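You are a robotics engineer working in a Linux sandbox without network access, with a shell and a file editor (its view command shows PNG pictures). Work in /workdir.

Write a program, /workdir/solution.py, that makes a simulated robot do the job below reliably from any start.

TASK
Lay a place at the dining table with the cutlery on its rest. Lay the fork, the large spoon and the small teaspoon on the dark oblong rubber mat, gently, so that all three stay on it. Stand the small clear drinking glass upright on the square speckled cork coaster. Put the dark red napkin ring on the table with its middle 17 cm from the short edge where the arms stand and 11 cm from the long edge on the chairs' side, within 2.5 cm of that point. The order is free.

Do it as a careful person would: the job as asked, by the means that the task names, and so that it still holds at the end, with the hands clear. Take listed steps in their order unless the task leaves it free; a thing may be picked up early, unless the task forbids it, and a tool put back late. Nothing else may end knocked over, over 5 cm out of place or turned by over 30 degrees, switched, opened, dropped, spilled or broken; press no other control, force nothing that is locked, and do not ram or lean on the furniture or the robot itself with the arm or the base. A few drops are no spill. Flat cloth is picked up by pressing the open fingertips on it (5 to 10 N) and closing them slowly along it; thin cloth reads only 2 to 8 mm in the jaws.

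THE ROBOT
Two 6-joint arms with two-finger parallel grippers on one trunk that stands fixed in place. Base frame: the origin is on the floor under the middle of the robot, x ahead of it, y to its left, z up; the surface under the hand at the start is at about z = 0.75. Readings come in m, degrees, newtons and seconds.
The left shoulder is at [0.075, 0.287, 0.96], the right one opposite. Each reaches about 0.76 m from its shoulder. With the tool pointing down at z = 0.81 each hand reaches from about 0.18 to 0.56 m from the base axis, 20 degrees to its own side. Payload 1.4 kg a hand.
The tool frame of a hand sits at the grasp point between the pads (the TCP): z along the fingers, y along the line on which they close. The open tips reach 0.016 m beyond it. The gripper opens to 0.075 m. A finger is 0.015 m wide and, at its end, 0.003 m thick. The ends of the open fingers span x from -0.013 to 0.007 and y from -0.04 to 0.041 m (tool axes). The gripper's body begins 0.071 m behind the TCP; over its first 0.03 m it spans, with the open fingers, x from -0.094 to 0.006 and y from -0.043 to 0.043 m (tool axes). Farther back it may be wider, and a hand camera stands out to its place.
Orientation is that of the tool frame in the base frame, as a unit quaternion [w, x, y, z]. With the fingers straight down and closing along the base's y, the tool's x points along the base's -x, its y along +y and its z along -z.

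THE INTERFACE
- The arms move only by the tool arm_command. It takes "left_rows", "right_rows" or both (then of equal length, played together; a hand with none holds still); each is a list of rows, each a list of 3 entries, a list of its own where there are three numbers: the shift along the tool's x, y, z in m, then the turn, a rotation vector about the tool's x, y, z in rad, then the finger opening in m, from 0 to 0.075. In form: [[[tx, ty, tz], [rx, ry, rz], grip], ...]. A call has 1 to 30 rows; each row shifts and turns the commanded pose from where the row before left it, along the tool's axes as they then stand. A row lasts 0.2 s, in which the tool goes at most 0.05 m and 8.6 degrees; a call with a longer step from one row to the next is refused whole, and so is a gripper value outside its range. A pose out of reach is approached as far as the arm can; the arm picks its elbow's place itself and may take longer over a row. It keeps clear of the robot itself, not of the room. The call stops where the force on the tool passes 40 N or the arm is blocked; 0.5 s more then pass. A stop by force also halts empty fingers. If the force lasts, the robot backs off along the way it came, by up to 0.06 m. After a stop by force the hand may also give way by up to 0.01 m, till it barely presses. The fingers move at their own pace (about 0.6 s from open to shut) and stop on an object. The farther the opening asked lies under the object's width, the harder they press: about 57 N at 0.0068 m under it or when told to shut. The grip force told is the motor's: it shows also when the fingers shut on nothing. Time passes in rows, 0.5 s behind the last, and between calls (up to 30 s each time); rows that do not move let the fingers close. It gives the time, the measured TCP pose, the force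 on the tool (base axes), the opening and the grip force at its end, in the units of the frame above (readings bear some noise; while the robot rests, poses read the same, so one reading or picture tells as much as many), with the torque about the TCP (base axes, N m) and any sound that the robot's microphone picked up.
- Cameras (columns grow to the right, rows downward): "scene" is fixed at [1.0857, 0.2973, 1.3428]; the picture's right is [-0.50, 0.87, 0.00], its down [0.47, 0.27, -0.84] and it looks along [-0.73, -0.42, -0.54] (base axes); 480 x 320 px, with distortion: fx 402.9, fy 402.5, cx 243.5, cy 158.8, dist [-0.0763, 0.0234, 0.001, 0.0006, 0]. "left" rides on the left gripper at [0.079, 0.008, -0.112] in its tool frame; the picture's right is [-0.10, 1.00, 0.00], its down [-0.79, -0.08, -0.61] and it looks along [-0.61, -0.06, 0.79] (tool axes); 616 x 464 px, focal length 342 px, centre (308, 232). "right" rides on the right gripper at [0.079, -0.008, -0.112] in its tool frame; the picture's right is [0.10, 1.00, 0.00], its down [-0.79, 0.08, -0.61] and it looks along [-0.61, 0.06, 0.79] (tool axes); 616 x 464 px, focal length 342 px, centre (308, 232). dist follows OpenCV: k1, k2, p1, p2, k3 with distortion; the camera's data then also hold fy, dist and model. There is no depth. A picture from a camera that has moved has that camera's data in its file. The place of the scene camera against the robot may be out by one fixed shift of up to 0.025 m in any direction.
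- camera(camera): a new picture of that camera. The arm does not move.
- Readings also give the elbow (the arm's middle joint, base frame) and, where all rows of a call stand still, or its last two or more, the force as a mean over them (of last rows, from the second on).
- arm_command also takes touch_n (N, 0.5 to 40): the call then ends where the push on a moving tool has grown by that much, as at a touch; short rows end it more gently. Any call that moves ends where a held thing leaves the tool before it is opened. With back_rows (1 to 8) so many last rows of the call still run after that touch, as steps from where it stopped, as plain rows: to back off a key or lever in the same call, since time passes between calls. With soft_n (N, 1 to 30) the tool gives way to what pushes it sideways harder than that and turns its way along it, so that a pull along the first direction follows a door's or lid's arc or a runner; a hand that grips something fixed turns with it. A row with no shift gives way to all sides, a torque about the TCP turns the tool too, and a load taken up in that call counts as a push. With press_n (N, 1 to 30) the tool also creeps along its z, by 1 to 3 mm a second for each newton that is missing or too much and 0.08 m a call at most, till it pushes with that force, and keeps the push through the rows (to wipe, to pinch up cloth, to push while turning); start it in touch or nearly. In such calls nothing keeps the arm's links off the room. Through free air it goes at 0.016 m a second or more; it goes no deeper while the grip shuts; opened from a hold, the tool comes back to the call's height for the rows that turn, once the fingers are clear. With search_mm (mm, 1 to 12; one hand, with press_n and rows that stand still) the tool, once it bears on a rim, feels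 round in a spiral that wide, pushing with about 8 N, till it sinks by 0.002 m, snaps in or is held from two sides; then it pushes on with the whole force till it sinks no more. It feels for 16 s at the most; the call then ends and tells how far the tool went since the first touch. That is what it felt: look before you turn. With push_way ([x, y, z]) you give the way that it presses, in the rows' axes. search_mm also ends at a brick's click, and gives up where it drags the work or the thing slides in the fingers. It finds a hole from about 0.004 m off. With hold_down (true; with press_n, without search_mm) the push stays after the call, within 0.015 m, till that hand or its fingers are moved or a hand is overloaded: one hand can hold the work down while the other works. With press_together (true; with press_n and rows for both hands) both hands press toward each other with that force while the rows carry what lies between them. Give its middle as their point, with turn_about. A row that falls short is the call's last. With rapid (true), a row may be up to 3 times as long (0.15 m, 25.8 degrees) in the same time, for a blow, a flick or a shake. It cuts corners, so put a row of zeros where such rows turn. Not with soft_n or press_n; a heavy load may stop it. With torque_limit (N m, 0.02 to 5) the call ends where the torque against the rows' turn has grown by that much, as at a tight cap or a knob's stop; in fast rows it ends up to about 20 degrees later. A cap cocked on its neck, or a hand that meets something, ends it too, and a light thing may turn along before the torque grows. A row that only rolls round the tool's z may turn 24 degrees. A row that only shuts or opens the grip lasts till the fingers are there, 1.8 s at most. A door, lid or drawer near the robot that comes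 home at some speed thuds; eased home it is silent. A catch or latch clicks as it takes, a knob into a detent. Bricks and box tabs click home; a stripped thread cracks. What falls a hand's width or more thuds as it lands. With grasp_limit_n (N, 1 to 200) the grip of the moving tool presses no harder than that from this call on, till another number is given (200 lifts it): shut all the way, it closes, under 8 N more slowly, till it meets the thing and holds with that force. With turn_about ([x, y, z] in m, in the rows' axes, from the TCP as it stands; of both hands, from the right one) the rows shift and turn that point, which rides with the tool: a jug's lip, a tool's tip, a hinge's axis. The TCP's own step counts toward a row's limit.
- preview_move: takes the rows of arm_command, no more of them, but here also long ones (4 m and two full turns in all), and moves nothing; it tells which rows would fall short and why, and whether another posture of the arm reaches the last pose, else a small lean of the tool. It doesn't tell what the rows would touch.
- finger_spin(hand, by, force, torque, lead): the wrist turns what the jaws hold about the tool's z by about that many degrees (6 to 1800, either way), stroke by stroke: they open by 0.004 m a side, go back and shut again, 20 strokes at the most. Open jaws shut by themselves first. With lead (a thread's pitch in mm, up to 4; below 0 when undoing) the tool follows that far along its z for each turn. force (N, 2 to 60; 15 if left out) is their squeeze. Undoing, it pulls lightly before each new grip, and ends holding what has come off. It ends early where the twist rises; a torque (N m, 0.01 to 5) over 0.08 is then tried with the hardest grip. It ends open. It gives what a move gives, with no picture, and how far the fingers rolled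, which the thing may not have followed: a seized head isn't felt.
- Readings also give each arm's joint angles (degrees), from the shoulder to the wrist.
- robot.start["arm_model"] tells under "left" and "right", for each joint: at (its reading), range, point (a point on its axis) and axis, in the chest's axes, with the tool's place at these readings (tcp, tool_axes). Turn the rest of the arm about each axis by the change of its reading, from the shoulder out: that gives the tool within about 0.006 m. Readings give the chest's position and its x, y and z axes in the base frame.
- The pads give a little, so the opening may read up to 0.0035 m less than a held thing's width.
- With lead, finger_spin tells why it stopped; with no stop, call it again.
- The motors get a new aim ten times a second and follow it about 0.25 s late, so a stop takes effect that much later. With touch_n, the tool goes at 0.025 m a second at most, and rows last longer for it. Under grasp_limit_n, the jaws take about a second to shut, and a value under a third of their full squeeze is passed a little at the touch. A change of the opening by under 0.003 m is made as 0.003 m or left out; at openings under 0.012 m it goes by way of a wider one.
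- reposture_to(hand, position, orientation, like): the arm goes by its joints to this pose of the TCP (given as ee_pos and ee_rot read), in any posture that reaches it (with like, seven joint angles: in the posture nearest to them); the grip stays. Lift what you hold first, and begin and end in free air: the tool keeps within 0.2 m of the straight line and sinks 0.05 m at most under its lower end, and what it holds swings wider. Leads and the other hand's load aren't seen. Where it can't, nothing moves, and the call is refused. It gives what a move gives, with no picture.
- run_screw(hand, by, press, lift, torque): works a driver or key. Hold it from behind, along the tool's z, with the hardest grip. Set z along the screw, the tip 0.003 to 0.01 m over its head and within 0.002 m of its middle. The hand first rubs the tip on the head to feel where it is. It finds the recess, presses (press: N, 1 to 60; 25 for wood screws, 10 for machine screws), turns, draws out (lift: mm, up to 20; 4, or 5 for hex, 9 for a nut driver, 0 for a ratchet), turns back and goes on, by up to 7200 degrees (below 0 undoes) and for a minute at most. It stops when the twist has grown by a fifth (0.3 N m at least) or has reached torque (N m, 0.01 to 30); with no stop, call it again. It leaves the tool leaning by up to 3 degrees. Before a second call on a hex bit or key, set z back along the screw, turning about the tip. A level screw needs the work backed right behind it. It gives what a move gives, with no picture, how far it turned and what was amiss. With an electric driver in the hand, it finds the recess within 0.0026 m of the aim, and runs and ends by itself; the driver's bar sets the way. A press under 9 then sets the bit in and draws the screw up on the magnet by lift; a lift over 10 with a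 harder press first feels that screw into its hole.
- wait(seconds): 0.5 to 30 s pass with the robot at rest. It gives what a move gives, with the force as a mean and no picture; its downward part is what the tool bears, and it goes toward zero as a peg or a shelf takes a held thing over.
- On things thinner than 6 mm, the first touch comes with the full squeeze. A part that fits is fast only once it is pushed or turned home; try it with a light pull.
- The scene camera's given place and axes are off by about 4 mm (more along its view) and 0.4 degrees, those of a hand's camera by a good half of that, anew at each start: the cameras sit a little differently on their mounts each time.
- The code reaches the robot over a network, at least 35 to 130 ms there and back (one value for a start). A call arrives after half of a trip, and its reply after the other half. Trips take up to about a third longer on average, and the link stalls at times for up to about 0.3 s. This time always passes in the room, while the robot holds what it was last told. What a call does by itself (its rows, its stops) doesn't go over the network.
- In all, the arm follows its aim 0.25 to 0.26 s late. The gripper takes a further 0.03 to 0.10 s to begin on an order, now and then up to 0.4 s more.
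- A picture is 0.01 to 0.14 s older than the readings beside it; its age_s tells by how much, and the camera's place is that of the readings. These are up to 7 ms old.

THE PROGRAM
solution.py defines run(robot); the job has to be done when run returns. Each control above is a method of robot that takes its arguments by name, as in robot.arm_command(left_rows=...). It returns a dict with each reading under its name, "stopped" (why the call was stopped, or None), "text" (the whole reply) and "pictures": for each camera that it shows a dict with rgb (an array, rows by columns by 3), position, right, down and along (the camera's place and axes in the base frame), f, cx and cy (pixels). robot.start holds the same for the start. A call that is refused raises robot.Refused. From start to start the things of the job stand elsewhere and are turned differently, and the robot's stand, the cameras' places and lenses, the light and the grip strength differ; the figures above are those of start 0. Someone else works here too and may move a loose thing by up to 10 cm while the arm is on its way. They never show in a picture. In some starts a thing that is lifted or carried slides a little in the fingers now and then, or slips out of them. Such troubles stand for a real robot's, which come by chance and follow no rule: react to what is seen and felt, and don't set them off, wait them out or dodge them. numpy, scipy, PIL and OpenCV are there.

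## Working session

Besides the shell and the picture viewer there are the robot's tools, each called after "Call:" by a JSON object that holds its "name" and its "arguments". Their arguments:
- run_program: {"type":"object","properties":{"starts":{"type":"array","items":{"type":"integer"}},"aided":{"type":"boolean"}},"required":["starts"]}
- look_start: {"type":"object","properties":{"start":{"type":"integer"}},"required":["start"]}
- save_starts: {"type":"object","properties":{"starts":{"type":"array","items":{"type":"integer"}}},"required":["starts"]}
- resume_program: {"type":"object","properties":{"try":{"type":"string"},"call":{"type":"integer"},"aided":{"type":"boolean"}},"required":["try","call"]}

Start 0 reads:
t: 0.0
left_ee_pos: [0.261, 0.0865, 0.9949]
left_ee_rot: [0.003, -0.001, 1.0, 0.003]
left_ft_force: [-0.2, 0.7, 0.8]
left_wrist_torque: [0.01, -0.06, -0.01]
left_grip_width: 0.075
left_finger_force: 0.0
left_joint angles: [41.3, 11.5, 0.0, 88.5, 79.9, 90.5, 41.4]
left_elbow: [0.115, 0.2521, 1.2189]
right_ee_pos: [0.2984, -0.1492, 0.9893]
right_ee_rot: [0.001, 0.0, 1.0, 0.004]
right_ft_force: [0.0, -0.4, 0.0]
right_wrist_torque: [-0.01, -0.01, -0.03]
right_grip_width: 0.075
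right_finger_force: 0.1
right_joint angles: [27.9, 10.2, 0.0, 91.3, 78.2, 89.7, 27.9]
right_elbow: [0.1191, -0.269, 1.2201]
chest position: [0.0, -0.0001, 0.96]
chest axes: [[1.0, 0.0, 0.0], [0.0, 1.0, 0.0], [0.0, 0.0, 1.0]]
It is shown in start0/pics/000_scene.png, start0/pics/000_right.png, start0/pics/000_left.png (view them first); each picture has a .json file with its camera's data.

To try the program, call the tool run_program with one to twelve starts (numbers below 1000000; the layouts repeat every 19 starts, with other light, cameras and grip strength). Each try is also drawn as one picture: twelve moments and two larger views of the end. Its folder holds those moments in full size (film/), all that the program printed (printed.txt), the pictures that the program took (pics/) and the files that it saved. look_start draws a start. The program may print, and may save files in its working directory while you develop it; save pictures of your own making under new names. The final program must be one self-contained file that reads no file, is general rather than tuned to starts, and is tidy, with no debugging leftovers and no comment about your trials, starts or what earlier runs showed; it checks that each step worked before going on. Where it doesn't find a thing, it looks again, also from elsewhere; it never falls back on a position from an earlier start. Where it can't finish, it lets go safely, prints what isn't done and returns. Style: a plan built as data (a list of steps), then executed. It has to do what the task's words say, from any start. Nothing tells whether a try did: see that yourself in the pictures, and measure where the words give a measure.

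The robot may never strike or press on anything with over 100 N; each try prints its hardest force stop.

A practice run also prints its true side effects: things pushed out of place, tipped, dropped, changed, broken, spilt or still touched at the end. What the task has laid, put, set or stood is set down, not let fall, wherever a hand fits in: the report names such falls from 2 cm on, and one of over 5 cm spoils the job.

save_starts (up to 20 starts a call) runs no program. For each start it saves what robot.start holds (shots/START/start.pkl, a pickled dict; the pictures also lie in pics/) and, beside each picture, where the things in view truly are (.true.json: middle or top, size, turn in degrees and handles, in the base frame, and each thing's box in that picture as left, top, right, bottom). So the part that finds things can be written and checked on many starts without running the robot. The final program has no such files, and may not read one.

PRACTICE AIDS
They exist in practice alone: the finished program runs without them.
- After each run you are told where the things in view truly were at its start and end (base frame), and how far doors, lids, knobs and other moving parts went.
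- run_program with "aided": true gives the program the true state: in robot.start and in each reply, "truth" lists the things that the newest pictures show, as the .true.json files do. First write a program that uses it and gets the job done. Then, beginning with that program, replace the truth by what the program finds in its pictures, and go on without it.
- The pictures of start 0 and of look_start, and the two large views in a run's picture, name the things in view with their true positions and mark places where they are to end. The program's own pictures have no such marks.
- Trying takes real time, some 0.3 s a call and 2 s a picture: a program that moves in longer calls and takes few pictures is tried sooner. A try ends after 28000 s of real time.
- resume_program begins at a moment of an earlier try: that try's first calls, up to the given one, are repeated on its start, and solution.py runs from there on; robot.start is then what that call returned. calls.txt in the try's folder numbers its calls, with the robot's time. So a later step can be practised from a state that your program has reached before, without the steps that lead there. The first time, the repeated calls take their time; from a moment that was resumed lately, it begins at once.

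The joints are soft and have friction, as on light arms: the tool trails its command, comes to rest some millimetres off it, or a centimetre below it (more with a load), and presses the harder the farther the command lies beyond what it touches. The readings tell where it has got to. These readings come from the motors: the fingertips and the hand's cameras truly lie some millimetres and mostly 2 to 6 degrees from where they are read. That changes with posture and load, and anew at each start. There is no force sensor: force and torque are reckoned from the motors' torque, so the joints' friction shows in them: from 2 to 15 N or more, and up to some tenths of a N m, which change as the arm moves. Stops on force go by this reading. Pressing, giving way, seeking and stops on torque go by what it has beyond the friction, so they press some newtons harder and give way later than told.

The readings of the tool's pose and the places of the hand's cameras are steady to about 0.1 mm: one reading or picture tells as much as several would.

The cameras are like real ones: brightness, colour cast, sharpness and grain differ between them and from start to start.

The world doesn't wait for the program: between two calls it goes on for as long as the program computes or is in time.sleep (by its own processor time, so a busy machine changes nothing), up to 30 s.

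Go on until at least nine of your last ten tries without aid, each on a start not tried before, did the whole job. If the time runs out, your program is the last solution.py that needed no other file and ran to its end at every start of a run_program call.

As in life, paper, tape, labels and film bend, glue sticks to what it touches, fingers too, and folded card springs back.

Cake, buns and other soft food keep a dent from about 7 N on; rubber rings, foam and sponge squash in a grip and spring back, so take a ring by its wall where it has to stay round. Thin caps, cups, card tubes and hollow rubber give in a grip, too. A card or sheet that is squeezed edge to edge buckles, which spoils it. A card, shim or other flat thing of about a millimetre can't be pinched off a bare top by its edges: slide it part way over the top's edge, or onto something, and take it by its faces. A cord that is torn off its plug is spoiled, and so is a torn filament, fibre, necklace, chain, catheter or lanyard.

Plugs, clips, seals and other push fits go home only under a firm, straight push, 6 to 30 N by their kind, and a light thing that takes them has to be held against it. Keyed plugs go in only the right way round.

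```bash
cd /workdir; ls -laR . | head -50; nproc; free -g; python3 -c "import cv2, scipy, numpy; print(cv2.__version__, scipy.__version__, numpy.__version__)"; pip list 2>/dev/null
```

```text
.:
total 16
drwxr-xr-x  4 agent agent 4096 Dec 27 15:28 .
drwxr-xr-x 22 root  root  4096 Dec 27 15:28 ..
drwxr-xr-x  2 agent agent 4096 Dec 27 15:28 pics
drwxr-xr-x  3 agent agent 4096 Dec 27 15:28 start0

./pics:
total 8
drwxr-xr-x 2 agent agent 4096 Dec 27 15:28 .
drwxr-xr-x 4 agent agent 4096 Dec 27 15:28 ..

./start0:
total 12
drwxr-xr-x 3 agent agent 4096 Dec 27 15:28 .
drwxr-xr-x 4 agent agent 4096 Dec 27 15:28 ..
drwxr-xr-x 2 agent agent 4096 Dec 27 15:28 pics

./start0/pics:
total 1152
drwxr-xr-x 2 agent agent   4096 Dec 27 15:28 .
drwxr-xr-x 3 agent agent   4096 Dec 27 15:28 ..
-rw-r--r-- 1 agent agent    196 Jan  1  1970 000_left.json
-rw-r--r-- 1 agent agent 458805 Jan  1  1970 000_left.png
-rw-r--r-- 1 agent agent    196 Jan  1  1970 000_right.json
-rw-r--r-- 1 agent agent 423991 Jan  1  1970 000_right.png
-rw-r--r-- 1 agent agent    275 Jan  1  1970 000_scene.json
-rw-r--r-- 1 agent agent 268589 Jan  1  1970 000_scene.png
2
               total        used        free      shared  buff/cache   available
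Mem:               3           0           3           0           0           3
Swap:              0           0           0
4.12.0 1.16.1 2.3.5
```

View /workdir/start0/pics/000_scene.png

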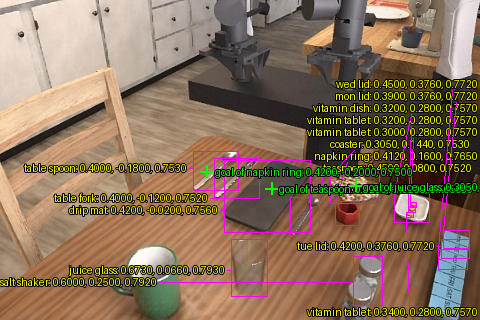

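View /workdir/start0/pics/000_right.png

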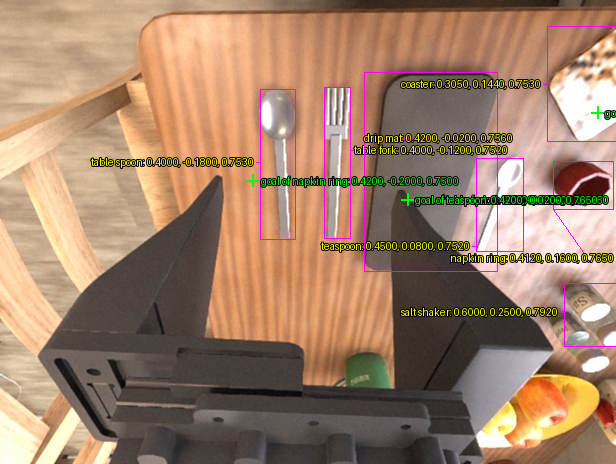

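View /workdir/start0/pics/000_left.png

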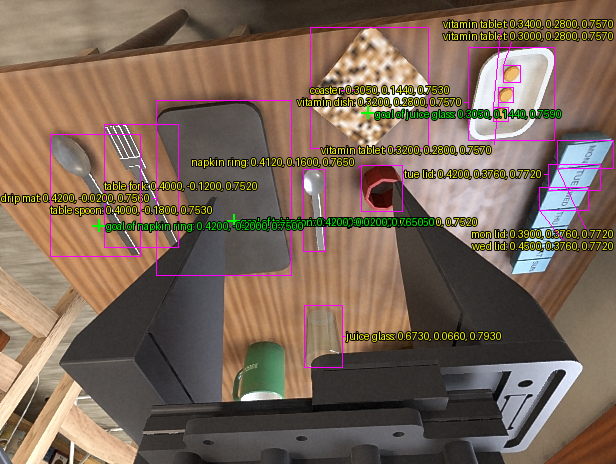

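Call:
{"name": "save_starts", "arguments": {"starts": [0,1,2,3,4,5,6,7,8,9,10,11,12,13,14,15,16,17,18,19]}}

```text
shots/0: start.pkl, pics/000_scene.true.json, pics/000_right.true.json, pics/000_left.true.json
shots/1: start.pkl, pics/000_scene.true.json, pics/000_right.true.json, pics/000_left.true.json
shots/2: start.pkl, pics/000_scene.true.json, pics/000_right.true.json, pics/000_left.true.json
shots/3: start.pkl, pics/000_scene.true.json, pics/000_right.true.json, pics/000_left.true.json
shots/4: start.pkl, pics/000_scene.true.json, pics/000_right.true.json, pics/000_left.true.json
shots/5: start.pkl, pics/000_scene.true.json, pics/000_right.true.json, pics/000_left.true.json
shots/6: start.pkl, pics/000_scene.true.json, pics/000_right.true.json, pics/000_left.true.json
shots/7: start.pkl, pics/000_scene.true.json, pics/000_right.true.json, pics/000_left.true.json
shots/8: start.pkl, pics/000_scene.true.json, pics/000_right.true.json, pics/000_left.true.json
shots/9: start.pkl, pics/000_scene.true.json, pics/000_right.true.json, pics/000_left.true.json
shots/10: start.pkl, pics/000_scene.true.json, pics/000_right.true.json, pics/000_left.true.json
shots/11: start.pkl, pics/000_scene.true.json, pics/000_right.true.json, pics/000_left.true.json
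shots/12: start.pkl, pics/000_scene.true.json, pics/000_right.true.json, pics/000_left.true.json
shots/13: start.pkl, pics/000_scene.true.json, pics/000_right.true.json, pics/000_left.true.json
shots/14: start.pkl, pics/000_scene.true.json, pics/000_right.true.json, pics/000_left.true.json
shots/15: start.pkl, pics/000_scene.true.json, pics/000_right.true.json, pics/000_left.true.json
shots/16: start.pkl, pics/000_scene.true.json, pics/000_right.true.json, pics/000_left.true.json
shots/17: start.pkl, pics/000_scene.true.json, pics/000_right.true.json, pics/000_left.true.json
shots/18: start.pkl, pics/000_scene.true.json, pics/000_right.true.json, pics/000_left.true.json
shots/19: start.pkl, pics/000_scene.true.json, pics/000_right.true.json, pics/000_left.true.json
```

```bash
cd /workdir; python3 -c "
import pickle, pprint, numpy as np
s=pickle.load(open('shots/0/start.pkl','rb'))
for k,v in s.items():
    if k=='pictures':
        for c,p in v.items(): print(c,{kk:(vv if kk!='rgb' else vv.shape) for kk,vv in p.items()})
    else: print(k, ':', v)
"; cat shots/0/pics/000_scene.true.json; echo; cat shots/0/pics/000_left.true.json
```

```text
stopped : None
text : t: 0.0
left_ee_pos: [0.261, 0.0865, 0.9949]
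left_ee_rot: [0.003, -0.001, 1.0, 0.003]
left_ft_force: [-0.2, 0.7, 0.8]
left_wrist_torque: [0.01, -0.06, -0.01]
left_grip_width: 0.075
left_finger_force: 0.0
left_joint angles: [41.3, 11.5, 0.0, 88.5, 79.9, 90.5, 41.4]
left_elbow: [0.115, 0.2521, 1.2189]
right_ee_pos: [0.2984, -0.1492, 0.9893]
right_ee_rot: [0.001, 0.0, 1.0, 0.004]
right_ft_force: [0.0, -0.4, 0.0]
right_wrist_torque: [-0.01, -0.01, -0.03]
right_grip_width: 0.075
right_finger_force: 0.1
right_joint angles: [27.9, 10.2, 0.0, 91.3, 78.2, 89.7, 27.9]
right_elbow: [0.1191, -0.269, 1.2201]
chest position: [0.0, -0.0001, 0.96]
chest axes: [[1.0, 0.0, 0.0], [0.0, 1.0, 0.0], [0.0, 0.0, 1.0]]
t : 0.0
left_ee_pos : [0.261, 0.0865, 0.9949]
left_ee_rot : [0.003, -0.001, 1.0, 0.003]
left_ft_force : [-0.2, 0.7, 0.8]
left_wrist_torque : [0.01, -0.06, -0.01]
left_grip_width : 0.075
left_finger_force : 0.0
left_joint angles : [41.3, 11.5, 0.0, 88.5, 79.9, 90.5, 41.4]
left_elbow : [0.115, 0.2521, 1.2189]
right_ee_pos : [0.2984, -0.1492, 0.9893]
right_ee_rot : [0.001, 0.0, 1.0, 0.004]
right_ft_force : [0.0, -0.4, 0.0]
right_wrist_torque : [-0.01, -0.01, -0.03]
right_grip_width : 0.075
right_finger_force : 0.1
right_joint angles : [27.9, 10.2, 0.0, 91.3, 78.2, 89.7, 27.9]
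right_elbow : [0.1191, -0.269, 1.2201]
chest position : [0.0, -0.0001, 0.96]
chest axes : [[1.0, 0.0, 0.0], [0.0, 1.0, 0.0], [0.0, 0.0, 1.0]]
scene {'position': array([1.0857, 0.2973, 1.3428]), 'right': array([-0.5013,  0.8653,  0.    ]), 'down': array([ 0.4711,  0.2729, -0.8388]), 'along': array([-0.7258, -0.4205, -0.5444]), 'f': 402.9, 'cx': 243.5, 'cy': 158.8, 'fy': 402.5, 'dist': array([-0.0763,  0.0234,  0.001 ,  0.0006,  0.    ]), 'model': 'radial', 'age_s': 0.104, 'rgb': (320, 480, 3)}
right {'position': array([ 0.2189, -0.158 ,  1.1002]), 'right': array([-0.098 ,  0.9951,  0.008 ]), 'down': array([0.7868, 0.0726, 0.6129]), 'along': array([ 0.6093,  0.0663, -0.7902]), 'f': 342.2, 'cx': 308.0, 'cy': 232.0, 'age_s': 0.046, 'rgb': (464, 616, 3)}
left {'position': array([0.1817, 0.0938, 1.1063]), 'right': array([0.0964, 0.9954, 0.0065]), 'down': array([ 0.7836, -0.08  ,  0.616 ]), 'along': array([ 0.6136, -0.0543, -0.7877]), 'f': 342.2, 'cx': 308.0, 'cy': 232.0, 'age_s': 0.027, 'rgb': (464, 616, 3)}
arm_model : {'left': {'at': [41.31, 11.53, 0.0, 88.46, 79.93, 90.5, 41.39], 'range': [[-148.0, 173.0], [-88.0, 118.0], [0.0, 0.0], [2.0, 175.0], [-88.0, 88.0], [2.0, 178.0], [-118.0, 118.0]], 'point': [[0.06, 0.3, -0.0409], [0.075, 0.2868, 0.0], [0.075, 0.2868, 0.0], [0.1147, 0.2519, 0.2587], [0.3037, 0.0858, 0.2753], [0.3335, 0.0597, 0.2013], [0.304, 0.0859, 0.166]], 'axis': [[0.0, 0.0, -1.0], [0.6601, 0.7512, 0.0], [0.0, 0.0, 0.0], [0.6601, 0.7512, 0.0], [0.6601, 0.7512, 0.0], [0.7512, -0.6601, 0.0014], [-0.0068, -0.0056, 1.0]], 'slides': [False, False, False, False, False, False, False], 'tcp': [0.2609, 0.0866, 0.0347], 'tool_axes': [[-1.0, -0.0014, -0.0068], [-0.0015, 1.0, 0.0056], [0.0068, 0.0056, -1.0]]}, 'right': {'at': [27.9, 10.24, 0.0, 91.31, 78.18, 89.65, 27.86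], 'range': [[-148.0, 173.0], [-88.0, 118.0], [0.0, 0.0], [2.0, 175.0], [-88.0, 88.0], [2.0, 178.0], [-118.0, 118.0]], 'point': [[0.06, -0.3, -0.0409], [0.0777, -0.2906, 0.0], [0.0777, -0.2906, 0.0], [0.1192, -0.2686, 0.2598], [0.3419, -0.1507, 0.2695], [0.3771, -0.1321, 0.1957], [0.3423, -0.1503, 0.1602]], 'axis': [[0.0, 0.0, 1.0], [-0.468, 0.8837, 0.0], [0.0, 0.0, 0.0], [-0.468, 0.8837, 0.0], [-0.468, 0.8837, 0.0], [-0.8837, -0.468, -0.0047], [0.0013, 0.0076, -1.0]], 'slides': [False, False, False, False, False, False, False], 'tcp': [0.2984, -0.1493, 0.0292], 'tool_axes': [[-1.0, -0.0008, -0.0013], [-0.0008, 1.0, 0.0076], [0.0013, 0.0076, -1.0]]}}
{"time_s": 0.0, "things": [{"name": "table fork", "centre": [0.4, -0.12, 0.752], "size": [0.185, 0.024, 0.004], "yaw": -180.0, "tilt": 0, "foot_top_z": [0.75, 0.754], "box": [214, 158, 259, 198]}, {"name": "drip mat", "centre": [0.42, -0.02, 0.756], "size": [0.11, 0.25, 0.012], "yaw": 90.0, "tilt": 0, "foot_top_z": [0.75, 0.762], "box": [224, 160, 310, 232]}, {"name": "table spoon", "centre": [0.4, -0.18, 0.753], "size": [0.185, 0.036, 0.007], "yaw": 180.0, "tilt": 0, "foot_top_z": [0.75, 0.757], "box": [193, 151, 238, 190]}, {"name": "teaspoon", "centre": [0.45, 0.08, 0.752], "size": [0.135, 0.026, 0.005], "yaw": 180.0, "tilt": 0, "foot_top_z": [0.75, 0.755], "box": [290, 197, 319, 235]}, {"name": "napkin ring", "centre": [0.412, 0.16, 0.765], "size": [0.044, 0.044, 0.03], "yaw": 121.0, "tilt": 0, "foot_top_z": [0.75, 0.78], "box": [335, 201, 359, 225]}, {"name": "left table setting", "top": [0.57, -0.13, 0.75], "size": [0.26, 0.36], "yaw": 90.0}, {"name": "juice glass", "centre": [0.673, 0.066, 0.793], "size": [0.06, 0.058, 0.085], "yaw": -29.0, "tilt": 0, "foot_top_z": [0.75, 0.835], "box": [231, 239, 267, 296]}, {"name":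 "coaster", "centre": [0.305, 0.144, 0.753], "size": [0.09, 0.09, 0.006], "yaw": 134.0, "tilt": 0, "foot_top_z": [0.75, 0.756], "box": [330, 175, 379, 203]}, {"name": "vitamin tablet", "centre": [0.3, 0.28, 0.757], "size": [0.014, 0.014, 0.006], "yaw": 0.0, "tilt": 0, "foot_top_z": [0.754, 0.76], "box": [410, 202, 416, 207]}, {"name": "vitamin tablet", "centre": [0.32, 0.28, 0.757], "size": [0.014, 0.014, 0.006], "yaw": 0.0, "tilt": 0, "foot_top_z": [0.754, 0.76], "box": [408, 206, 415, 212]}, {"name": "vitamin dish", "centre": [0.32, 0.28, 0.757], "size": [0.08, 0.06, 0.015], "yaw": 0.0, "tilt": 0, "foot_top_z": [0.75, 0.765], "box": [394, 193, 429, 222]}, {"name": "vitamin tablet", "centre": [0.34, 0.28, 0.757], "size": [0.014, 0.014, 0.006], "yaw": 0.0, "tilt": 0, "foot_top_z": [0.754, 0.76], "box": [406, 212, 413, 217]}, {"name": "mon lid", "centre": [0.39, 0.376, 0.772], "handles": [[0.39, 0.355, 0.771]], "moves": "turns", "axis": [-1.0, 0.0, 0.0], "pivot": [0.39, 0.401, 0.771], "now": -0.0, "shut_open": [0.0, 110.0], "box": [443, 230, 469, 248]}, {"name": "tue lid", "centre": [0.42, 0.376, 0.772], "handles": [[0.42, 0.355, 0.771]], "moves": "turns", "axis": [-1.0, 0.0, 0.0], "pivot": [0.42, 0.401, 0.771], "now": -0.0, "shut_open": [0.0, 110.0], "box": [441, 239, 469, 258]}, {"name": "wed lid", "centre": [0.45, 0.376, 0.772], "handles": [[0.45, 0.355, 0.771]], "moves": "turns", "axis": [-1.0, 0.0, 0.0], "pivot": [0.45, 0.401, 0.771], "now": -0.0, "shut_open": [0.0, 110.0], "box": [438, 249, 467, 269]}, {"name": "salt shaker", "centre": [0.6, 0.25, 0.792], "size": [0.04, 0.04, 0.085], "yaw": 0.0, "tilt": 0, "foot_top_z": [0.75, 0.835], "box": [353, 256, 382, 305]}]}
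{"time_s": 0.0, "things": [{"name": "table fork", "centre": [0.4, -0.12, 0.752], "size": [0.185, 0.024, 0.004], "yaw": -180.0, "tilt": 0, "foot_top_z": [0.75, 0.754], "box": [104, 124, 178, 247]}, {"name": "drip mat", "centre": [0.42, -0.02, 0.756], "size": [0.11, 0.25, 0.012], "yaw": 90.0, "tilt": 0, "foot_top_z": [0.75, 0.762], "box": [156, 100, 291, 275]}, {"name": "table spoon", "centre": [0.4, -0.18, 0.753], "size": [0.185, 0.036, 0.007], "yaw": 180.0, "tilt": 0, "foot_top_z": [0.75, 0.757], "box": [50, 134, 140, 256]}, {"name": "teaspoon", "centre": [0.45, 0.08, 0.752], "size": [0.135, 0.026, 0.005], "yaw": 180.0, "tilt": 0, "foot_top_z": [0.75, 0.755], "box": [303, 169, 325, 251]}, {"name": "napkin ring", "centre": [0.412, 0.16, 0.765], "size": [0.044, 0.044, 0.03], "yaw": 121.0, "tilt": 0, "foot_top_z": [0.75, 0.78], "box": [361, 165, 402, 211]}, {"name": "left table setting", "top": [0.57, -0.13, 0.75], "size": [0.26, 0.36], "yaw": 90.0}, {"name": "juice glass", "centre": [0.673, 0.066, 0.793], "size": [0.06, 0.058, 0.085], "yaw": -29.0, "tilt": 0, "foot_top_z": [0.75, 0.835], "box": [304, 305, 342, 367]}, {"name": "coaster", "centre": [0.305, 0.144, 0.753], "size": [0.09, 0.09, 0.006], "yaw": 134.0, "tilt": 0, "foot_top_z": [0.75, 0.756], "box": [310, 27, 428, 148]}, {"name": "vitamin tablet", "centre": [0.3, 0.28, 0.757], "size": [0.014, 0.014, 0.006], "yaw": 0.0, "tilt": 0, "foot_top_z": [0.754, 0.76], "box": [503, 65, 520, 82]}, {"name": "vitamin tablet", "centre": [0.32, 0.28, 0.757], "size": [0.014, 0.014, 0.006], "yaw": 0.0, "tilt": 0, "foot_top_z": [0.754, 0.76], "box": [498, 87, 513, 102]}, {"name": "vitamin dish", "centre": [0.32, 0.28, 0.757], "size": [0.08, 0.06, 0.015], "yaw": 0.0, "tilt": 0, "foot_top_z": [0.75, 0.765], "box": [468, 47, 554, 140]},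 {"name": "vitamin tablet", "centre": [0.34, 0.28, 0.757], "size": [0.014, 0.014, 0.006], "yaw": 0.0, "tilt": 0, "foot_top_z": [0.754, 0.76], "box": [493, 107, 508, 121]}, {"name": "mon lid", "centre": [0.39, 0.376, 0.772], "handles": [[0.39, 0.355, 0.771]], "moves": "turns", "axis": [-1.0, 0.0, 0.0], "pivot": [0.39, 0.401, 0.771], "now": -0.0, "shut_open": [0.0, 110.0], "box": [557, 140, 613, 168]}, {"name": "tue lid", "centre": [0.42, 0.376, 0.772], "handles": [[0.42, 0.355, 0.771]], "moves": "turns", "axis": [-1.0, 0.0, 0.0], "pivot": [0.42, 0.401, 0.771], "now": -0.0, "shut_open": [0.0, 110.0], "box": [548, 164, 600, 190]}, {"name": "wed lid", "centre": [0.45, 0.376, 0.772], "handles": [[0.45, 0.355, 0.771]], "moves": "turns", "axis": [-1.0, 0.0, 0.0], "pivot": [0.45, 0.401, 0.771], "now": -0.0, "shut_open": [0.0, 110.0], "box": [539, 187, 588, 210]}, {"name": "salt shaker", "centre": [0.6, 0.25, 0.792], "size": [0.04, 0.04, 0.085], "yaw": 0.0, "tilt": 0, "foot_top_z": [0.75, 0.835]}]}
```

```bash
cd /workdir; mkdir -p v; python3 -c "
import cv2, numpy as np
for part in range(2):
    ims=[cv2.imread(f'shots/{i}/pics/000_scene.png') for i in range(part*10,part*10+10)]
    for i,im in enumerate(ims): cv2.putText(im,str(i+part*10),(5,20),0,0.7,(0,255,255),2)
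    ims+= [np.zeros_like(ims[0])]*2
    cv2.imwrite(f'v/scenes{part}.png',np.vstack([np.hstack(ims[r*3:r*3+3]) for r in range(4)]))
"
```

```text
(no output)
```

View /workdir/v/scenes0.png

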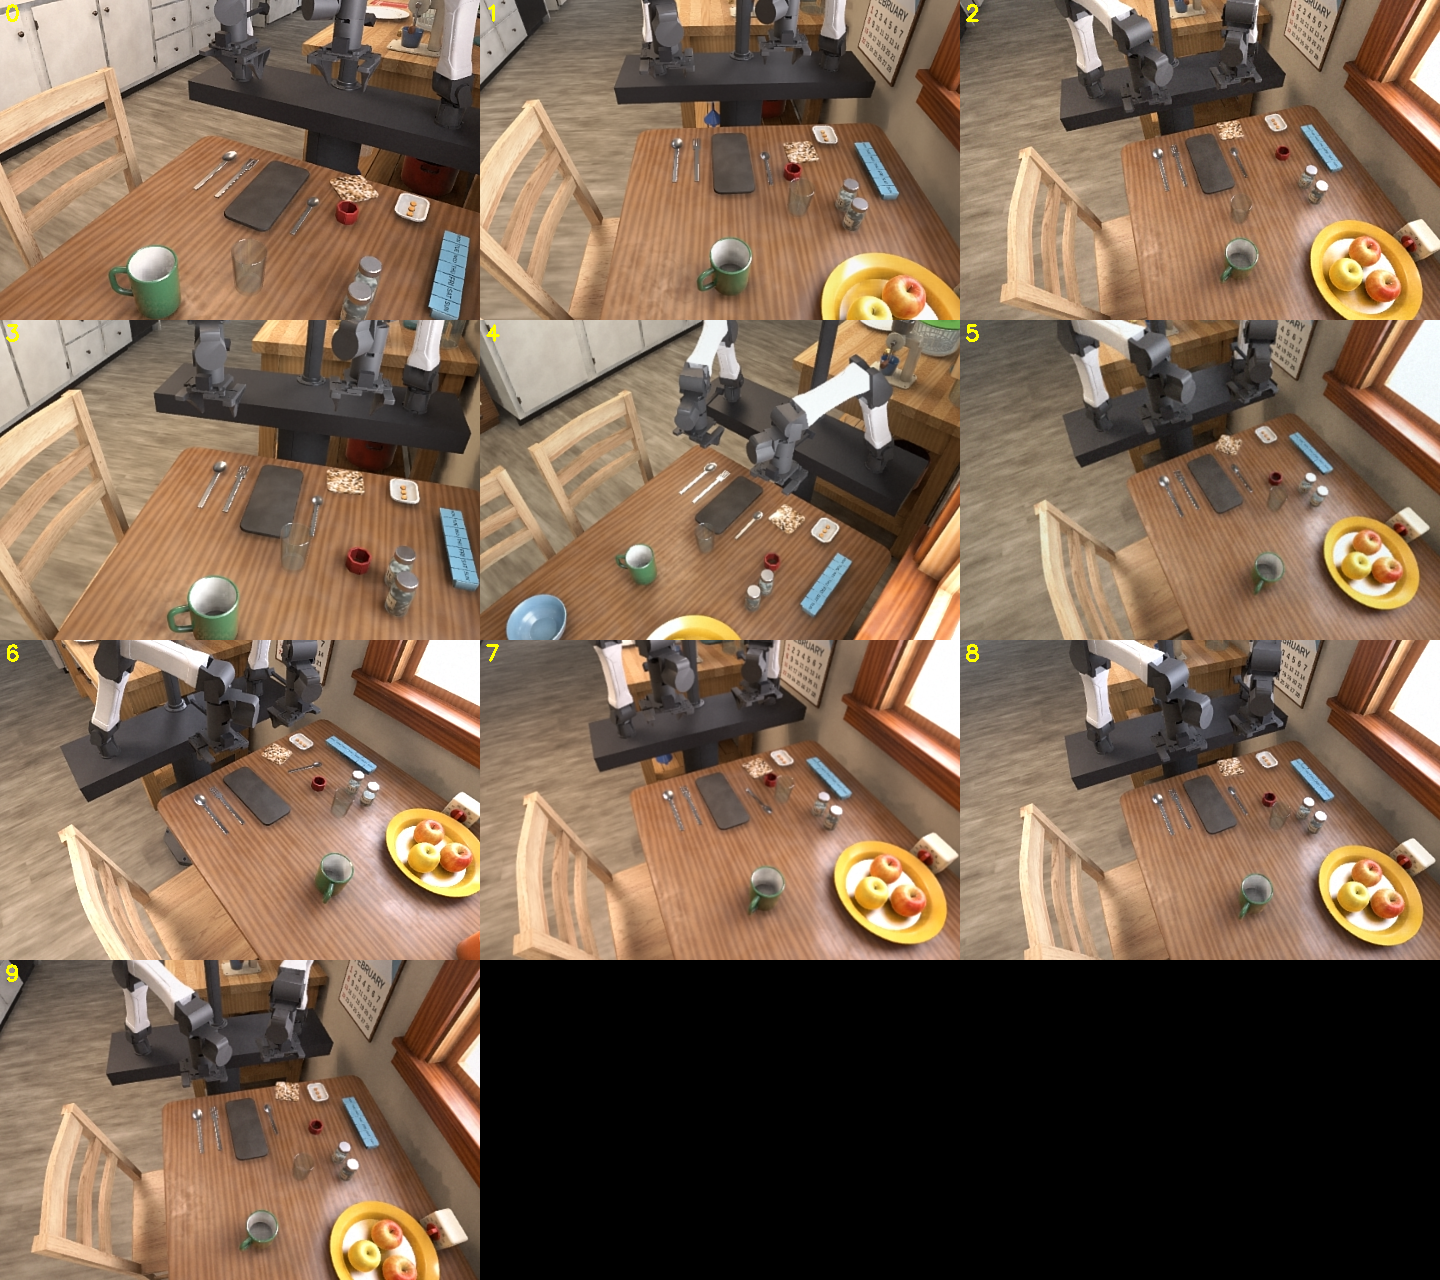

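View /workdir/v/scenes1.png

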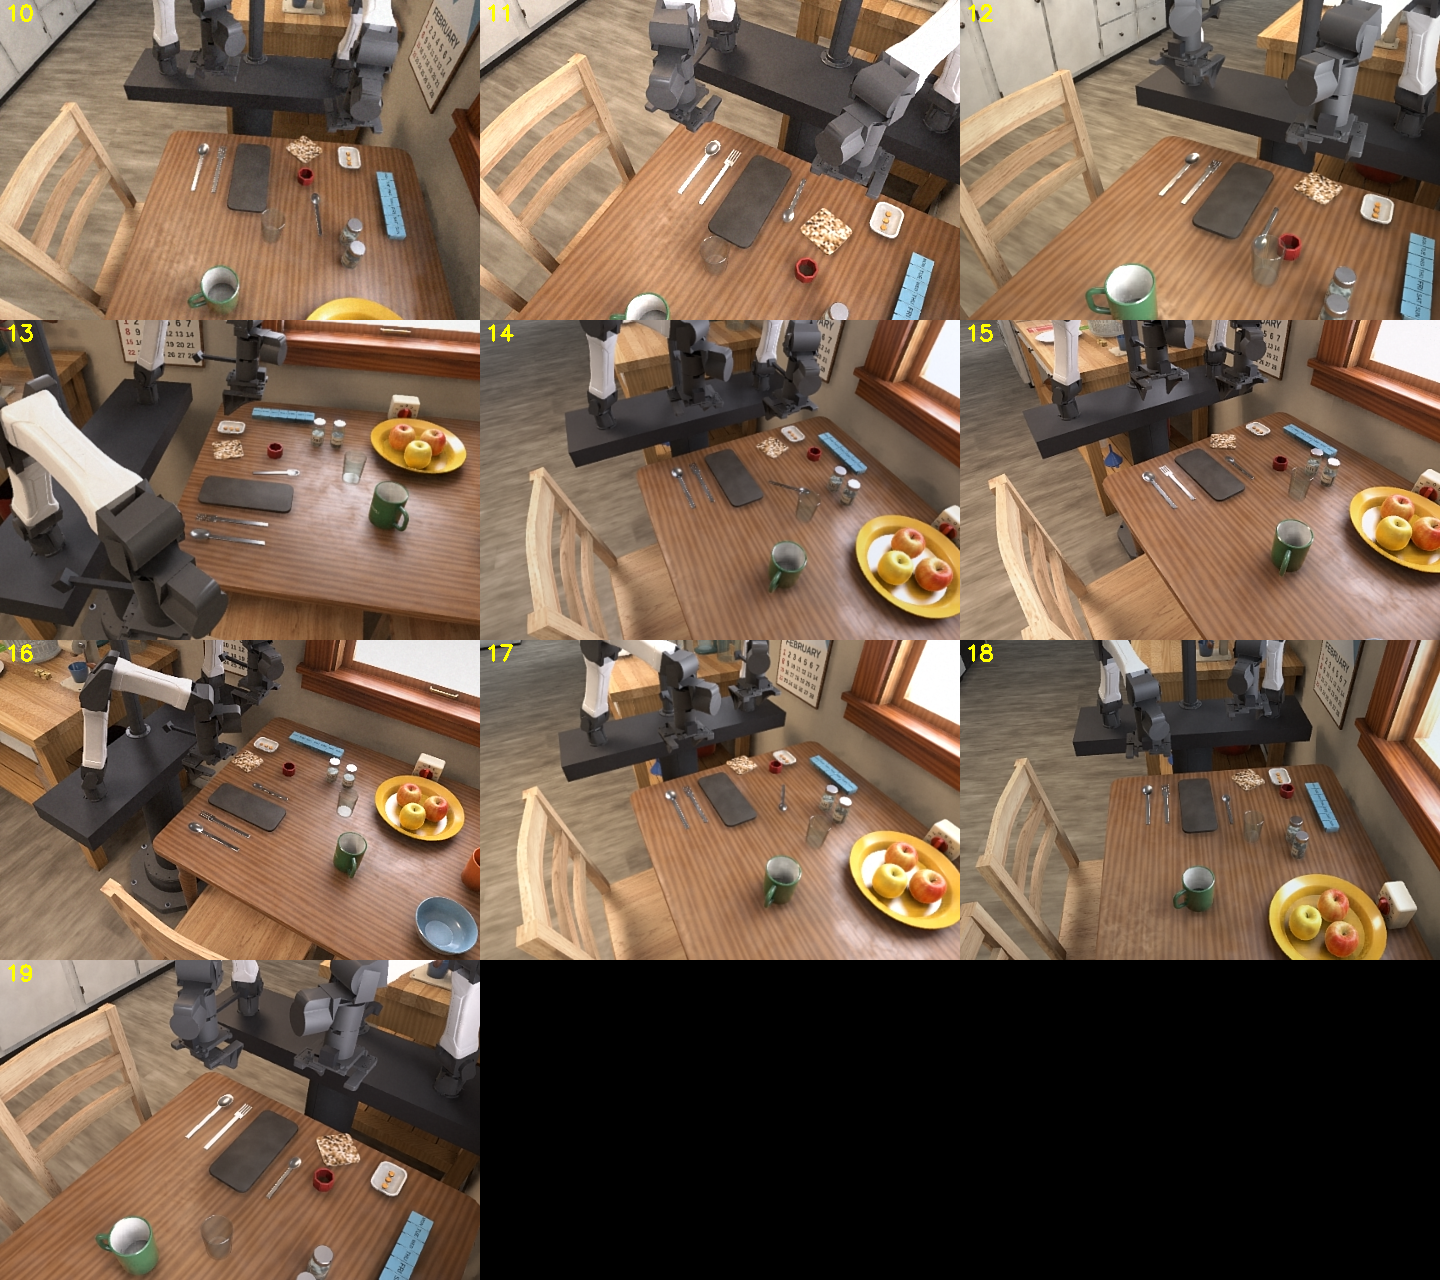

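```bash
cd /workdir; cat > truth.py <<'E'
import json,pickle,numpy as np
def things(i):
    d={}
    for c in ('scene','left','right'):
        for t in json.load(open(f'/workdir/shots/{i}/pics/000_{c}.true.json'))['things']:
            d.setdefault(t['name'],t)
    return d
def start(i): return pickle.load(open(f'/workdir/shots/{i}/start.pkl','rb'))
E
python3 -c "
from truth import *
for i in range(20):
    d=things(i); s=start(i)
    print('---',i,s['left_ee_pos'],s['right_ee_pos'],s['pictures']['scene']['position'],s['chest position'])
    for n,t in d.items():
        if 'lid' in n or 'tablet' in n: continue
        print('   ',n,t.get('centre',t.get('top')),t.get('yaw'),t.get('size') if i<2 or n not in ('table fork','drip mat','table spoon','teaspoon','napkin ring','juice glass','coaster','vitamin dish','salt shaker') else '',t.get('tilt') or '')
"
```

```text
--- 0 [0.261, 0.0865, 0.9949] [0.2984, -0.1492, 0.9893] [1.0857 0.2973 1.3428] [0.0, -0.0001, 0.96]
    table fork [0.4, -0.12, 0.752] -180.0 [0.185, 0.024, 0.004] 
    drip mat [0.42, -0.02, 0.756] 90.0 [0.11, 0.25, 0.012] 
    table spoon [0.4, -0.18, 0.753] 180.0 [0.185, 0.036, 0.007] 
    teaspoon [0.45, 0.08, 0.752] 180.0 [0.135, 0.026, 0.005] 
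    napkin ring [0.412, 0.16, 0.765] 121.0 [0.044, 0.044, 0.03] 
    left table setting [0.57, -0.13, 0.75] 90.0 [0.26, 0.36] 
    juice glass [0.673, 0.066, 0.793] -29.0 [0.06, 0.058, 0.085] 
    coaster [0.305, 0.144, 0.753] 134.0 [0.09, 0.09, 0.006] 
    vitamin dish [0.32, 0.28, 0.757] 0.0 [0.08, 0.06, 0.015] 
    salt shaker [0.6, 0.25, 0.792] 0.0 [0.04, 0.04, 0.085] 
--- 1 [0.2655, 0.0655, 0.9933] [0.325, -0.2249, 0.9904] [ 1.1183 -0.1319  1.4186] [0.0001, 0.0, 0.96]
    table fork [0.4, -0.17, 0.752] -180.0 [0.185, 0.024, 0.004] 
    drip mat [0.42, -0.07, 0.756] 90.0 [0.11, 0.25, 0.012] 
    table spoon [0.4, -0.23, 0.753] 180.0 [0.185, 0.036, 0.007] 
    teaspoon [0.45, 0.03, 0.752] 180.0 [0.135, 0.026, 0.005] 
    napkin ring [0.484, 0.092, 0.765] -160.0 [0.044, 0.044, 0.03] 
    left table setting [0.57, -0.18, 0.75] 90.0 [0.26, 0.36] 
    juice glass [0.604, 0.08, 0.793] -174.0 [0.06, 0.058, 0.085] 
    coaster [0.388, 0.138, 0.753] 3.0 [0.09, 0.09, 0.006] 
    vitamin dish [0.32, 0.23, 0.757] 0.0 [0.08, 0.06, 0.015] 
--- 2 [0.3049, 0.1366, 0.9773] [0.3064, -0.1323, 0.968] [ 0.99   -0.1488  1.5423] [0.0, 0.0001, 0.96]
    table fork [0.4, -0.07, 0.752] -180.0  
    drip mat [0.42, 0.03, 0.756] 90.0  
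    table spoon [0.4, -0.13, 0.753] 180.0  
    teaspoon [0.45, 0.13, 0.752] 180.0  
    napkin ring [0.468, 0.284, 0.765] -155.0  
    left table setting [0.57, -0.08, 0.75] 90.0 [0.26, 0.36] 
    juice glass [0.644, 0.054, 0.793] 47.0  
    coaster [0.298, 0.152, 0.753] -7.0  
    vitamin dish [0.32, 0.33, 0.757] 0.0  
    salt shaker [0.6, 0.3, 0.792] 0.0  
--- 3 [0.3034, 0.1359, 0.9576] [0.3536, -0.174, 0.9367] [1.127  0.0902 1.3771] [-0.0, 0.0002, 0.9599]
    table fork [0.4, -0.12, 0.752] -180.0  
    drip mat [0.42, -0.02, 0.756] 90.0  
    table spoon [0.4, -0.18, 0.753] 180.0  
    teaspoon [0.45, 0.08, 0.752] 180.0  
    napkin ring [0.575, 0.178, 0.765] 79.0  
    left table setting [0.57, -0.13, 0.75] 90.0 [0.26, 0.36] 
    juice glass [0.603, 0.053, 0.793] -46.0  
    coaster [0.308, 0.139, 0.753] 6.0  
    vitamin dish [0.32, 0.28, 0.757] 0.0  
--- 4 [0.3693, 0.1407, 0.937] [0.3643, -0.1524, 0.9371] [1.0832 0.4969 1.7981] [-0.0, 0.0, 0.96]
    table fork [0.4, -0.12, 0.752] -180.0  
    drip mat [0.42, -0.02, 0.756] 90.0  
    table spoon [0.4, -0.18, 0.753] 180.0  
    teaspoon [0.45, 0.08, 0.752] 180.0  
    napkin ring [0.52, 0.217, 0.765] 41.0  
    left table setting [0.57, -0.13, 0.75] 90.0 [0.26, 0.36] 
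    juice glass [0.598, 0.028, 0.793] 119.0  
    coaster [0.352, 0.16, 0.753] -96.0  
    vitamin dish [0.32, 0.28, 0.757] 0.0  
    salt shaker [0.6, 0.25, 0.792] 0.0  
--- 5 [0.3009, 0.1461, 1.0011] [0.3001, -0.1419, 1.007] [ 0.8808 -0.2941  1.5881] [-0.0001, -0.0, 0.96]
    table fork [0.4, -0.12, 0.752] -180.0  
    drip mat [0.42, -0.02, 0.756] 90.0  
    table spoon [0.4, -0.18, 0.753] -180.0  
    teaspoon [0.45, 0.08, 0.752] -180.0  
    napkin ring [0.518, 0.181, 0.765] 9.0  
    left table setting [0.57, -0.13, 0.75] 90.0 [0.26, 0.36] 
    juice glass [0.602, 0.115, 0.793] -68.0  
    coaster [0.291, 0.119, 0.753] -142.0  
    vitamin dish [0.32, 0.28, 0.757] 0.0  
--- 6 [0.3438, 0.1959, 0.936] [0.3293, -0.0608, 0.9366] [ 0.902  -0.3685  1.5083] [0.0001, 0.0002, 0.9599]
    table fork [0.4, -0.07, 0.752] -180.0  
    drip mat [0.42, 0.03, 0.756] 90.0  
    table spoon [0.4, -0.13, 0.753] -180.0  
    teaspoon [0.427, 0.251, 0.752] 72.0  
    napkin ring [0.517, 0.224, 0.765] 159.0  
    left table setting [0.57, -0.08, 0.75] 90.0 [0.26, 0.36] 
    juice glass [0.633, 0.198, 0.793] -24.0  
    coaster [0.311, 0.215, 0.753] 105.0  
    vitamin dish [0.32, 0.33, 0.757] 0.0  
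    salt shaker [0.6, 0.3, 0.792] 0.0  
--- 7 [0.257, 0.0907, 0.9999] [0.2774, -0.1864, 1.018] [ 1.0149 -0.3199  1.4799] [0.0, 0.0001, 0.96]
    table fork [0.4, -0.17, 0.752] -180.0  
    drip mat [0.42, -0.07, 0.756] 90.0  
    table spoon [0.4, -0.23, 0.753] 180.0  
    teaspoon [0.475, 0.046, 0.752] 9.0  
    napkin ring [0.414, 0.127, 0.765] -106.0  
    left table setting [0.57, -0.18, 0.75] 90.0 [0.26, 0.36] 
    juice glass [0.498, 0.122, 0.793] 77.0  
    coaster [0.326, 0.119, 0.753] 5.0  
    vitamin dish [0.32, 0.23, 0.757] 0.0  
--- 8 [0.3085, 0.1307, 0.9864] [0.315, -0.1106, 0.9802] [ 0.9099 -0.2711  1.5339] [0.0001, -0.0001, 0.96]
    table fork [0.35, -0.12, 0.752] -180.0  
    drip mat [0.37, -0.02, 0.756] 90.0  
    table spoon [0.35, -0.18, 0.753] -180.0  
    teaspoon [0.4, 0.08, 0.752] -180.0  
    napkin ring [0.45, 0.177, 0.765] -136.0  
    left table setting [0.52, -0.13, 0.75] 90.0 [0.26, 0.36] 
    juice glass [0.541, 0.15, 0.793] 40.0  
    coaster [0.242, 0.132, 0.753] 170.0  
    vitamin dish [0.27, 0.28, 0.757] 0.0  
    salt shaker [0.55, 0.25, 0.792] 0.0  
--- 9 [0.2987, 0.1503, 0.9633] [0.3228, -0.0879, 0.9367] [ 0.955  -0.0843  1.584 ] [-0.0002, 0.0001, 0.9599]
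    table fork [0.4, -0.07, 0.752] -180.0  
    drip mat [0.42, 0.03, 0.756] 90.0  
    table spoon [0.4, -0.13, 0.753] -180.0  
    teaspoon [0.402, 0.128, 0.752] -178.0  
    napkin ring [0.474, 0.266, 0.765] -174.0  
    left table setting [0.57, -0.08, 0.75] 90.0 [0.26, 0.36] 
    juice glass [0.625, 0.162, 0.793] 65.0  
    coaster [0.287, 0.22, 0.753] -109.0  
    vitamin dish [0.32, 0.33, 0.757] 0.0  
    salt shaker [0.6, 0.3, 0.792] 0.0  
--- 10 [0.3698, 0.261, 0.9642] [0.2615, -0.0744, 0.9959] [1.0046 0.067  1.5401] [-0.0, -0.0001, 0.96]
    table fork [0.4, -0.07, 0.752] -180.0  
    drip mat [0.42, 0.03, 0.756] 90.0  
    table spoon [0.4, -0.13, 0.753] -180.0  
    teaspoon [0.529, 0.226, 0.752] -175.0  
    napkin ring [0.414, 0.192, 0.765] 8.0  
    left table setting [0.57, -0.08, 0.75] 90.0 [0.26, 0.36] 
    juice glass [0.607, 0.102, 0.793] -21.0  
    coaster [0.293, 0.191, 0.753] -45.0  
    vitamin dish [0.32, 0.33, 0.757] 0.0  
--- 11 [0.3601, 0.1639, 0.9369] [0.3777, -0.1876, 0.9366] [0.8923 0.1644 1.6028] [-0.0003, 0.0, 0.96]
    table fork [0.4, -0.12, 0.752] -180.0  
    drip mat [0.42, -0.02, 0.756] 90.0  
    table spoon [0.4, -0.18, 0.753] 180.0  
    teaspoon [0.37, 0.072, 0.752] 4.0  
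    napkin ring [0.526, 0.164, 0.765] -145.0  
    left table setting [0.57, -0.13, 0.75] 90.0 [0.26, 0.36] 
    juice glass [0.607, -0.011, 0.793] -50.0  
    coaster [0.411, 0.167, 0.753] 162.0  
    vitamin dish [0.32, 0.28, 0.757] 0.0  
    salt shaker [0.6, 0.25, 0.792] 0.0  
--- 12 [0.3618, 0.1571, 0.9373] [0.2957, -0.1546, 0.9957] [1.0299 0.2297 1.3877] [0.0, 0.0, 0.9599]
    table fork [0.35, -0.12, 0.752] -180.0  
    drip mat [0.37, -0.02, 0.756] 90.0  
    table spoon [0.35, -0.18, 0.753] 180.0  
    teaspoon [0.426, 0.078, 0.752] 1.0  
    napkin ring [0.47, 0.137, 0.765] 21.0  
    left table setting [0.52, -0.13, 0.75] 90.0 [0.26, 0.36] 
    juice glass [0.55, 0.116, 0.793] 83.0  
    coaster [0.248, 0.142, 0.753] 71.0  
    vitamin dish [0.27, 0.28, 0.757] 0.0  
    salt shaker [0.55, 0.25, 0.792] 0.0  
--- 13 [0.3481, 0.1854, 0.937] [0.3533, -0.4908, 0.9398] [ 0.5519 -0.7455  1.5073] [0.0, 0.0, 0.9599]
    table fork [0.4, -0.07, 0.752] -180.0  
    drip mat [0.42, 0.03, 0.756] 90.0  
    table spoon [0.4, -0.13, 0.753] 180.0  
    teaspoon [0.489, 0.135, 0.752] 9.0  
    napkin ring [0.476, 0.223, 0.765] 168.0  
    left table setting [0.57, -0.08, 0.75] 90.0 [0.26, 0.36] 
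    juice glass [0.701, 0.141, 0.793] -76.0  
    coaster [0.329, 0.221, 0.753] -72.0  
    vitamin dish [0.32, 0.33, 0.757] 0.0  
    salt shaker [0.6, 0.3, 0.792] 0.0  
--- 14 [0.3432, 0.1933, 0.9367] [0.2685, -0.0513, 0.9773] [ 0.9729 -0.2642  1.4654] [-0.0001, 0.0, 0.9601]
    table fork [0.35, -0.07, 0.752] -180.0  
    drip mat [0.37, 0.03, 0.756] 90.0  
    table spoon [0.35, -0.13, 0.753] -180.0  
    teaspoon [0.487, 0.174, 0.752] 44.0  
    napkin ring [0.4, 0.332, 0.765] -55.0  
    left table setting [0.52, -0.08, 0.75] 90.0 [0.26, 0.36] 
    juice glass [0.601, 0.151, 0.793] 100.0  
    coaster [0.298, 0.225, 0.753] 16.0  
    vitamin dish [0.27, 0.33, 0.757] 0.0  
    salt shaker [0.55, 0.3, 0.792] 0.0  
--- 15 [0.3629, 0.1502, 0.9369] [0.3158, -0.1033, 0.9845] [ 1.0607 -0.4474  1.3706] [-0.0001, 0.0, 0.9601]
    table fork [0.45, -0.12, 0.752] -180.0  
    drip mat [0.47, -0.02, 0.756] 90.0  
    table spoon [0.45, -0.18, 0.753] 180.0  
    teaspoon [0.5, 0.08, 0.752] 180.0  
    napkin ring [0.571, 0.19, 0.765] 53.0  
    left table setting [0.62, -0.13, 0.75] 90.0 [0.26, 0.36] 
    juice glass [0.696, 0.132, 0.793] 107.0  
    coaster [0.354, 0.129, 0.753] 141.0  
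    vitamin dish [0.37, 0.28, 0.757] 0.0  
--- 16 [0.2922, 0.1628, 1.0095] [0.3118, -0.1112, 0.9366] [ 0.8859 -0.7674  1.7497] [0.0001, -0.0, 0.9601]
    table fork [0.4, -0.12, 0.752] -180.0  
    drip mat [0.42, -0.02, 0.756] 90.0  
    table spoon [0.4, -0.18, 0.753] 180.0  
    teaspoon [0.45, 0.08, 0.752] 180.0  
    napkin ring [0.457, 0.202, 0.765] 118.0  
    left table setting [0.57, -0.13, 0.75] 90.0 [0.26, 0.36] 
    juice glass [0.699, 0.129, 0.793] 140.0  
    coaster [0.304, 0.171, 0.753] 77.0  
    vitamin dish [0.32, 0.28, 0.757] 0.0  
--- 17 [0.2917, 0.1635, 1.0051] [0.3274, -0.071, 0.937] [ 1.0474 -0.2719  1.4205] [0.0, -0.0, 0.96]
    table fork [0.4, -0.07, 0.752] -180.0  
    drip mat [0.42, 0.03, 0.756] 90.0  
    table spoon [0.4, -0.13, 0.753] -180.0  
    teaspoon [0.5, 0.203, 0.752] -36.0  
    napkin ring [0.361, 0.262, 0.765] 97.0  
    left table setting [0.57, -0.08, 0.75] 90.0 [0.26, 0.36] 
    juice glass [0.697, 0.176, 0.793] 84.0  
    coaster [0.282, 0.164, 0.753] 97.0  
    vitamin dish [0.32, 0.33, 0.757] 0.0  
--- 18 [0.3031, 0.142, 1.0052] [0.3662, -0.1466, 0.9369] [ 1.3831 -0.0947  1.6756] [0.0002, -0.0, 0.96]
    table fork [0.4, -0.12, 0.752] -180.0  
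    drip mat [0.42, -0.02, 0.756] 90.0  
    table spoon [0.4, -0.18, 0.753] 180.0  
    teaspoon [0.45, 0.08, 0.752] 180.0  
    napkin ring [0.4, 0.285, 0.765] 8.0  
    left table setting [0.57, -0.13, 0.75] 90.0 [0.26, 0.36] 
    juice glass [0.578, 0.13, 0.793] -161.0  
    coaster [0.314, 0.169, 0.753] 116.0  
    vitamin dish [0.32, 0.28, 0.757] 0.0  
--- 19 [0.3125, 0.1155, 0.9796] [0.3615, -0.1574, 0.9367] [0.9152 0.3103 1.528 ] [0.0001, 0.0001, 0.96]
    table fork [0.4, -0.12, 0.752] -180.0  
    drip mat [0.42, -0.02, 0.756] 90.0  
    table spoon [0.4, -0.18, 0.753] 180.0  
    teaspoon [0.45, 0.08, 0.752] 180.0  
    napkin ring [0.412, 0.16, 0.765] 121.0  
    left table setting [0.57, -0.13, 0.75] 90.0 [0.26, 0.36] 
    juice glass [0.673, 0.066, 0.793] -29.0  
    coaster [0.305, 0.144, 0.753] 134.0  
    vitamin dish [0.32, 0.28, 0.757] 0.0  
    salt shaker [0.6, 0.25, 0.792] 0.0  
```

```bash
cd /workdir; python3 -c "
import cv2, numpy as np
for part in range(2):
    ims=[cv2.imread(f'shots/{i}/pics/000_{c}.png') for i in range(part*3+1,part*3+4) for c in ('right','left')]
    cv2.imwrite(f'v/hands{part}.png',np.vstack([np.hstack(ims[r*2:r*2+2]) for r in range(3)]))
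"
```

```text
(no output)
```

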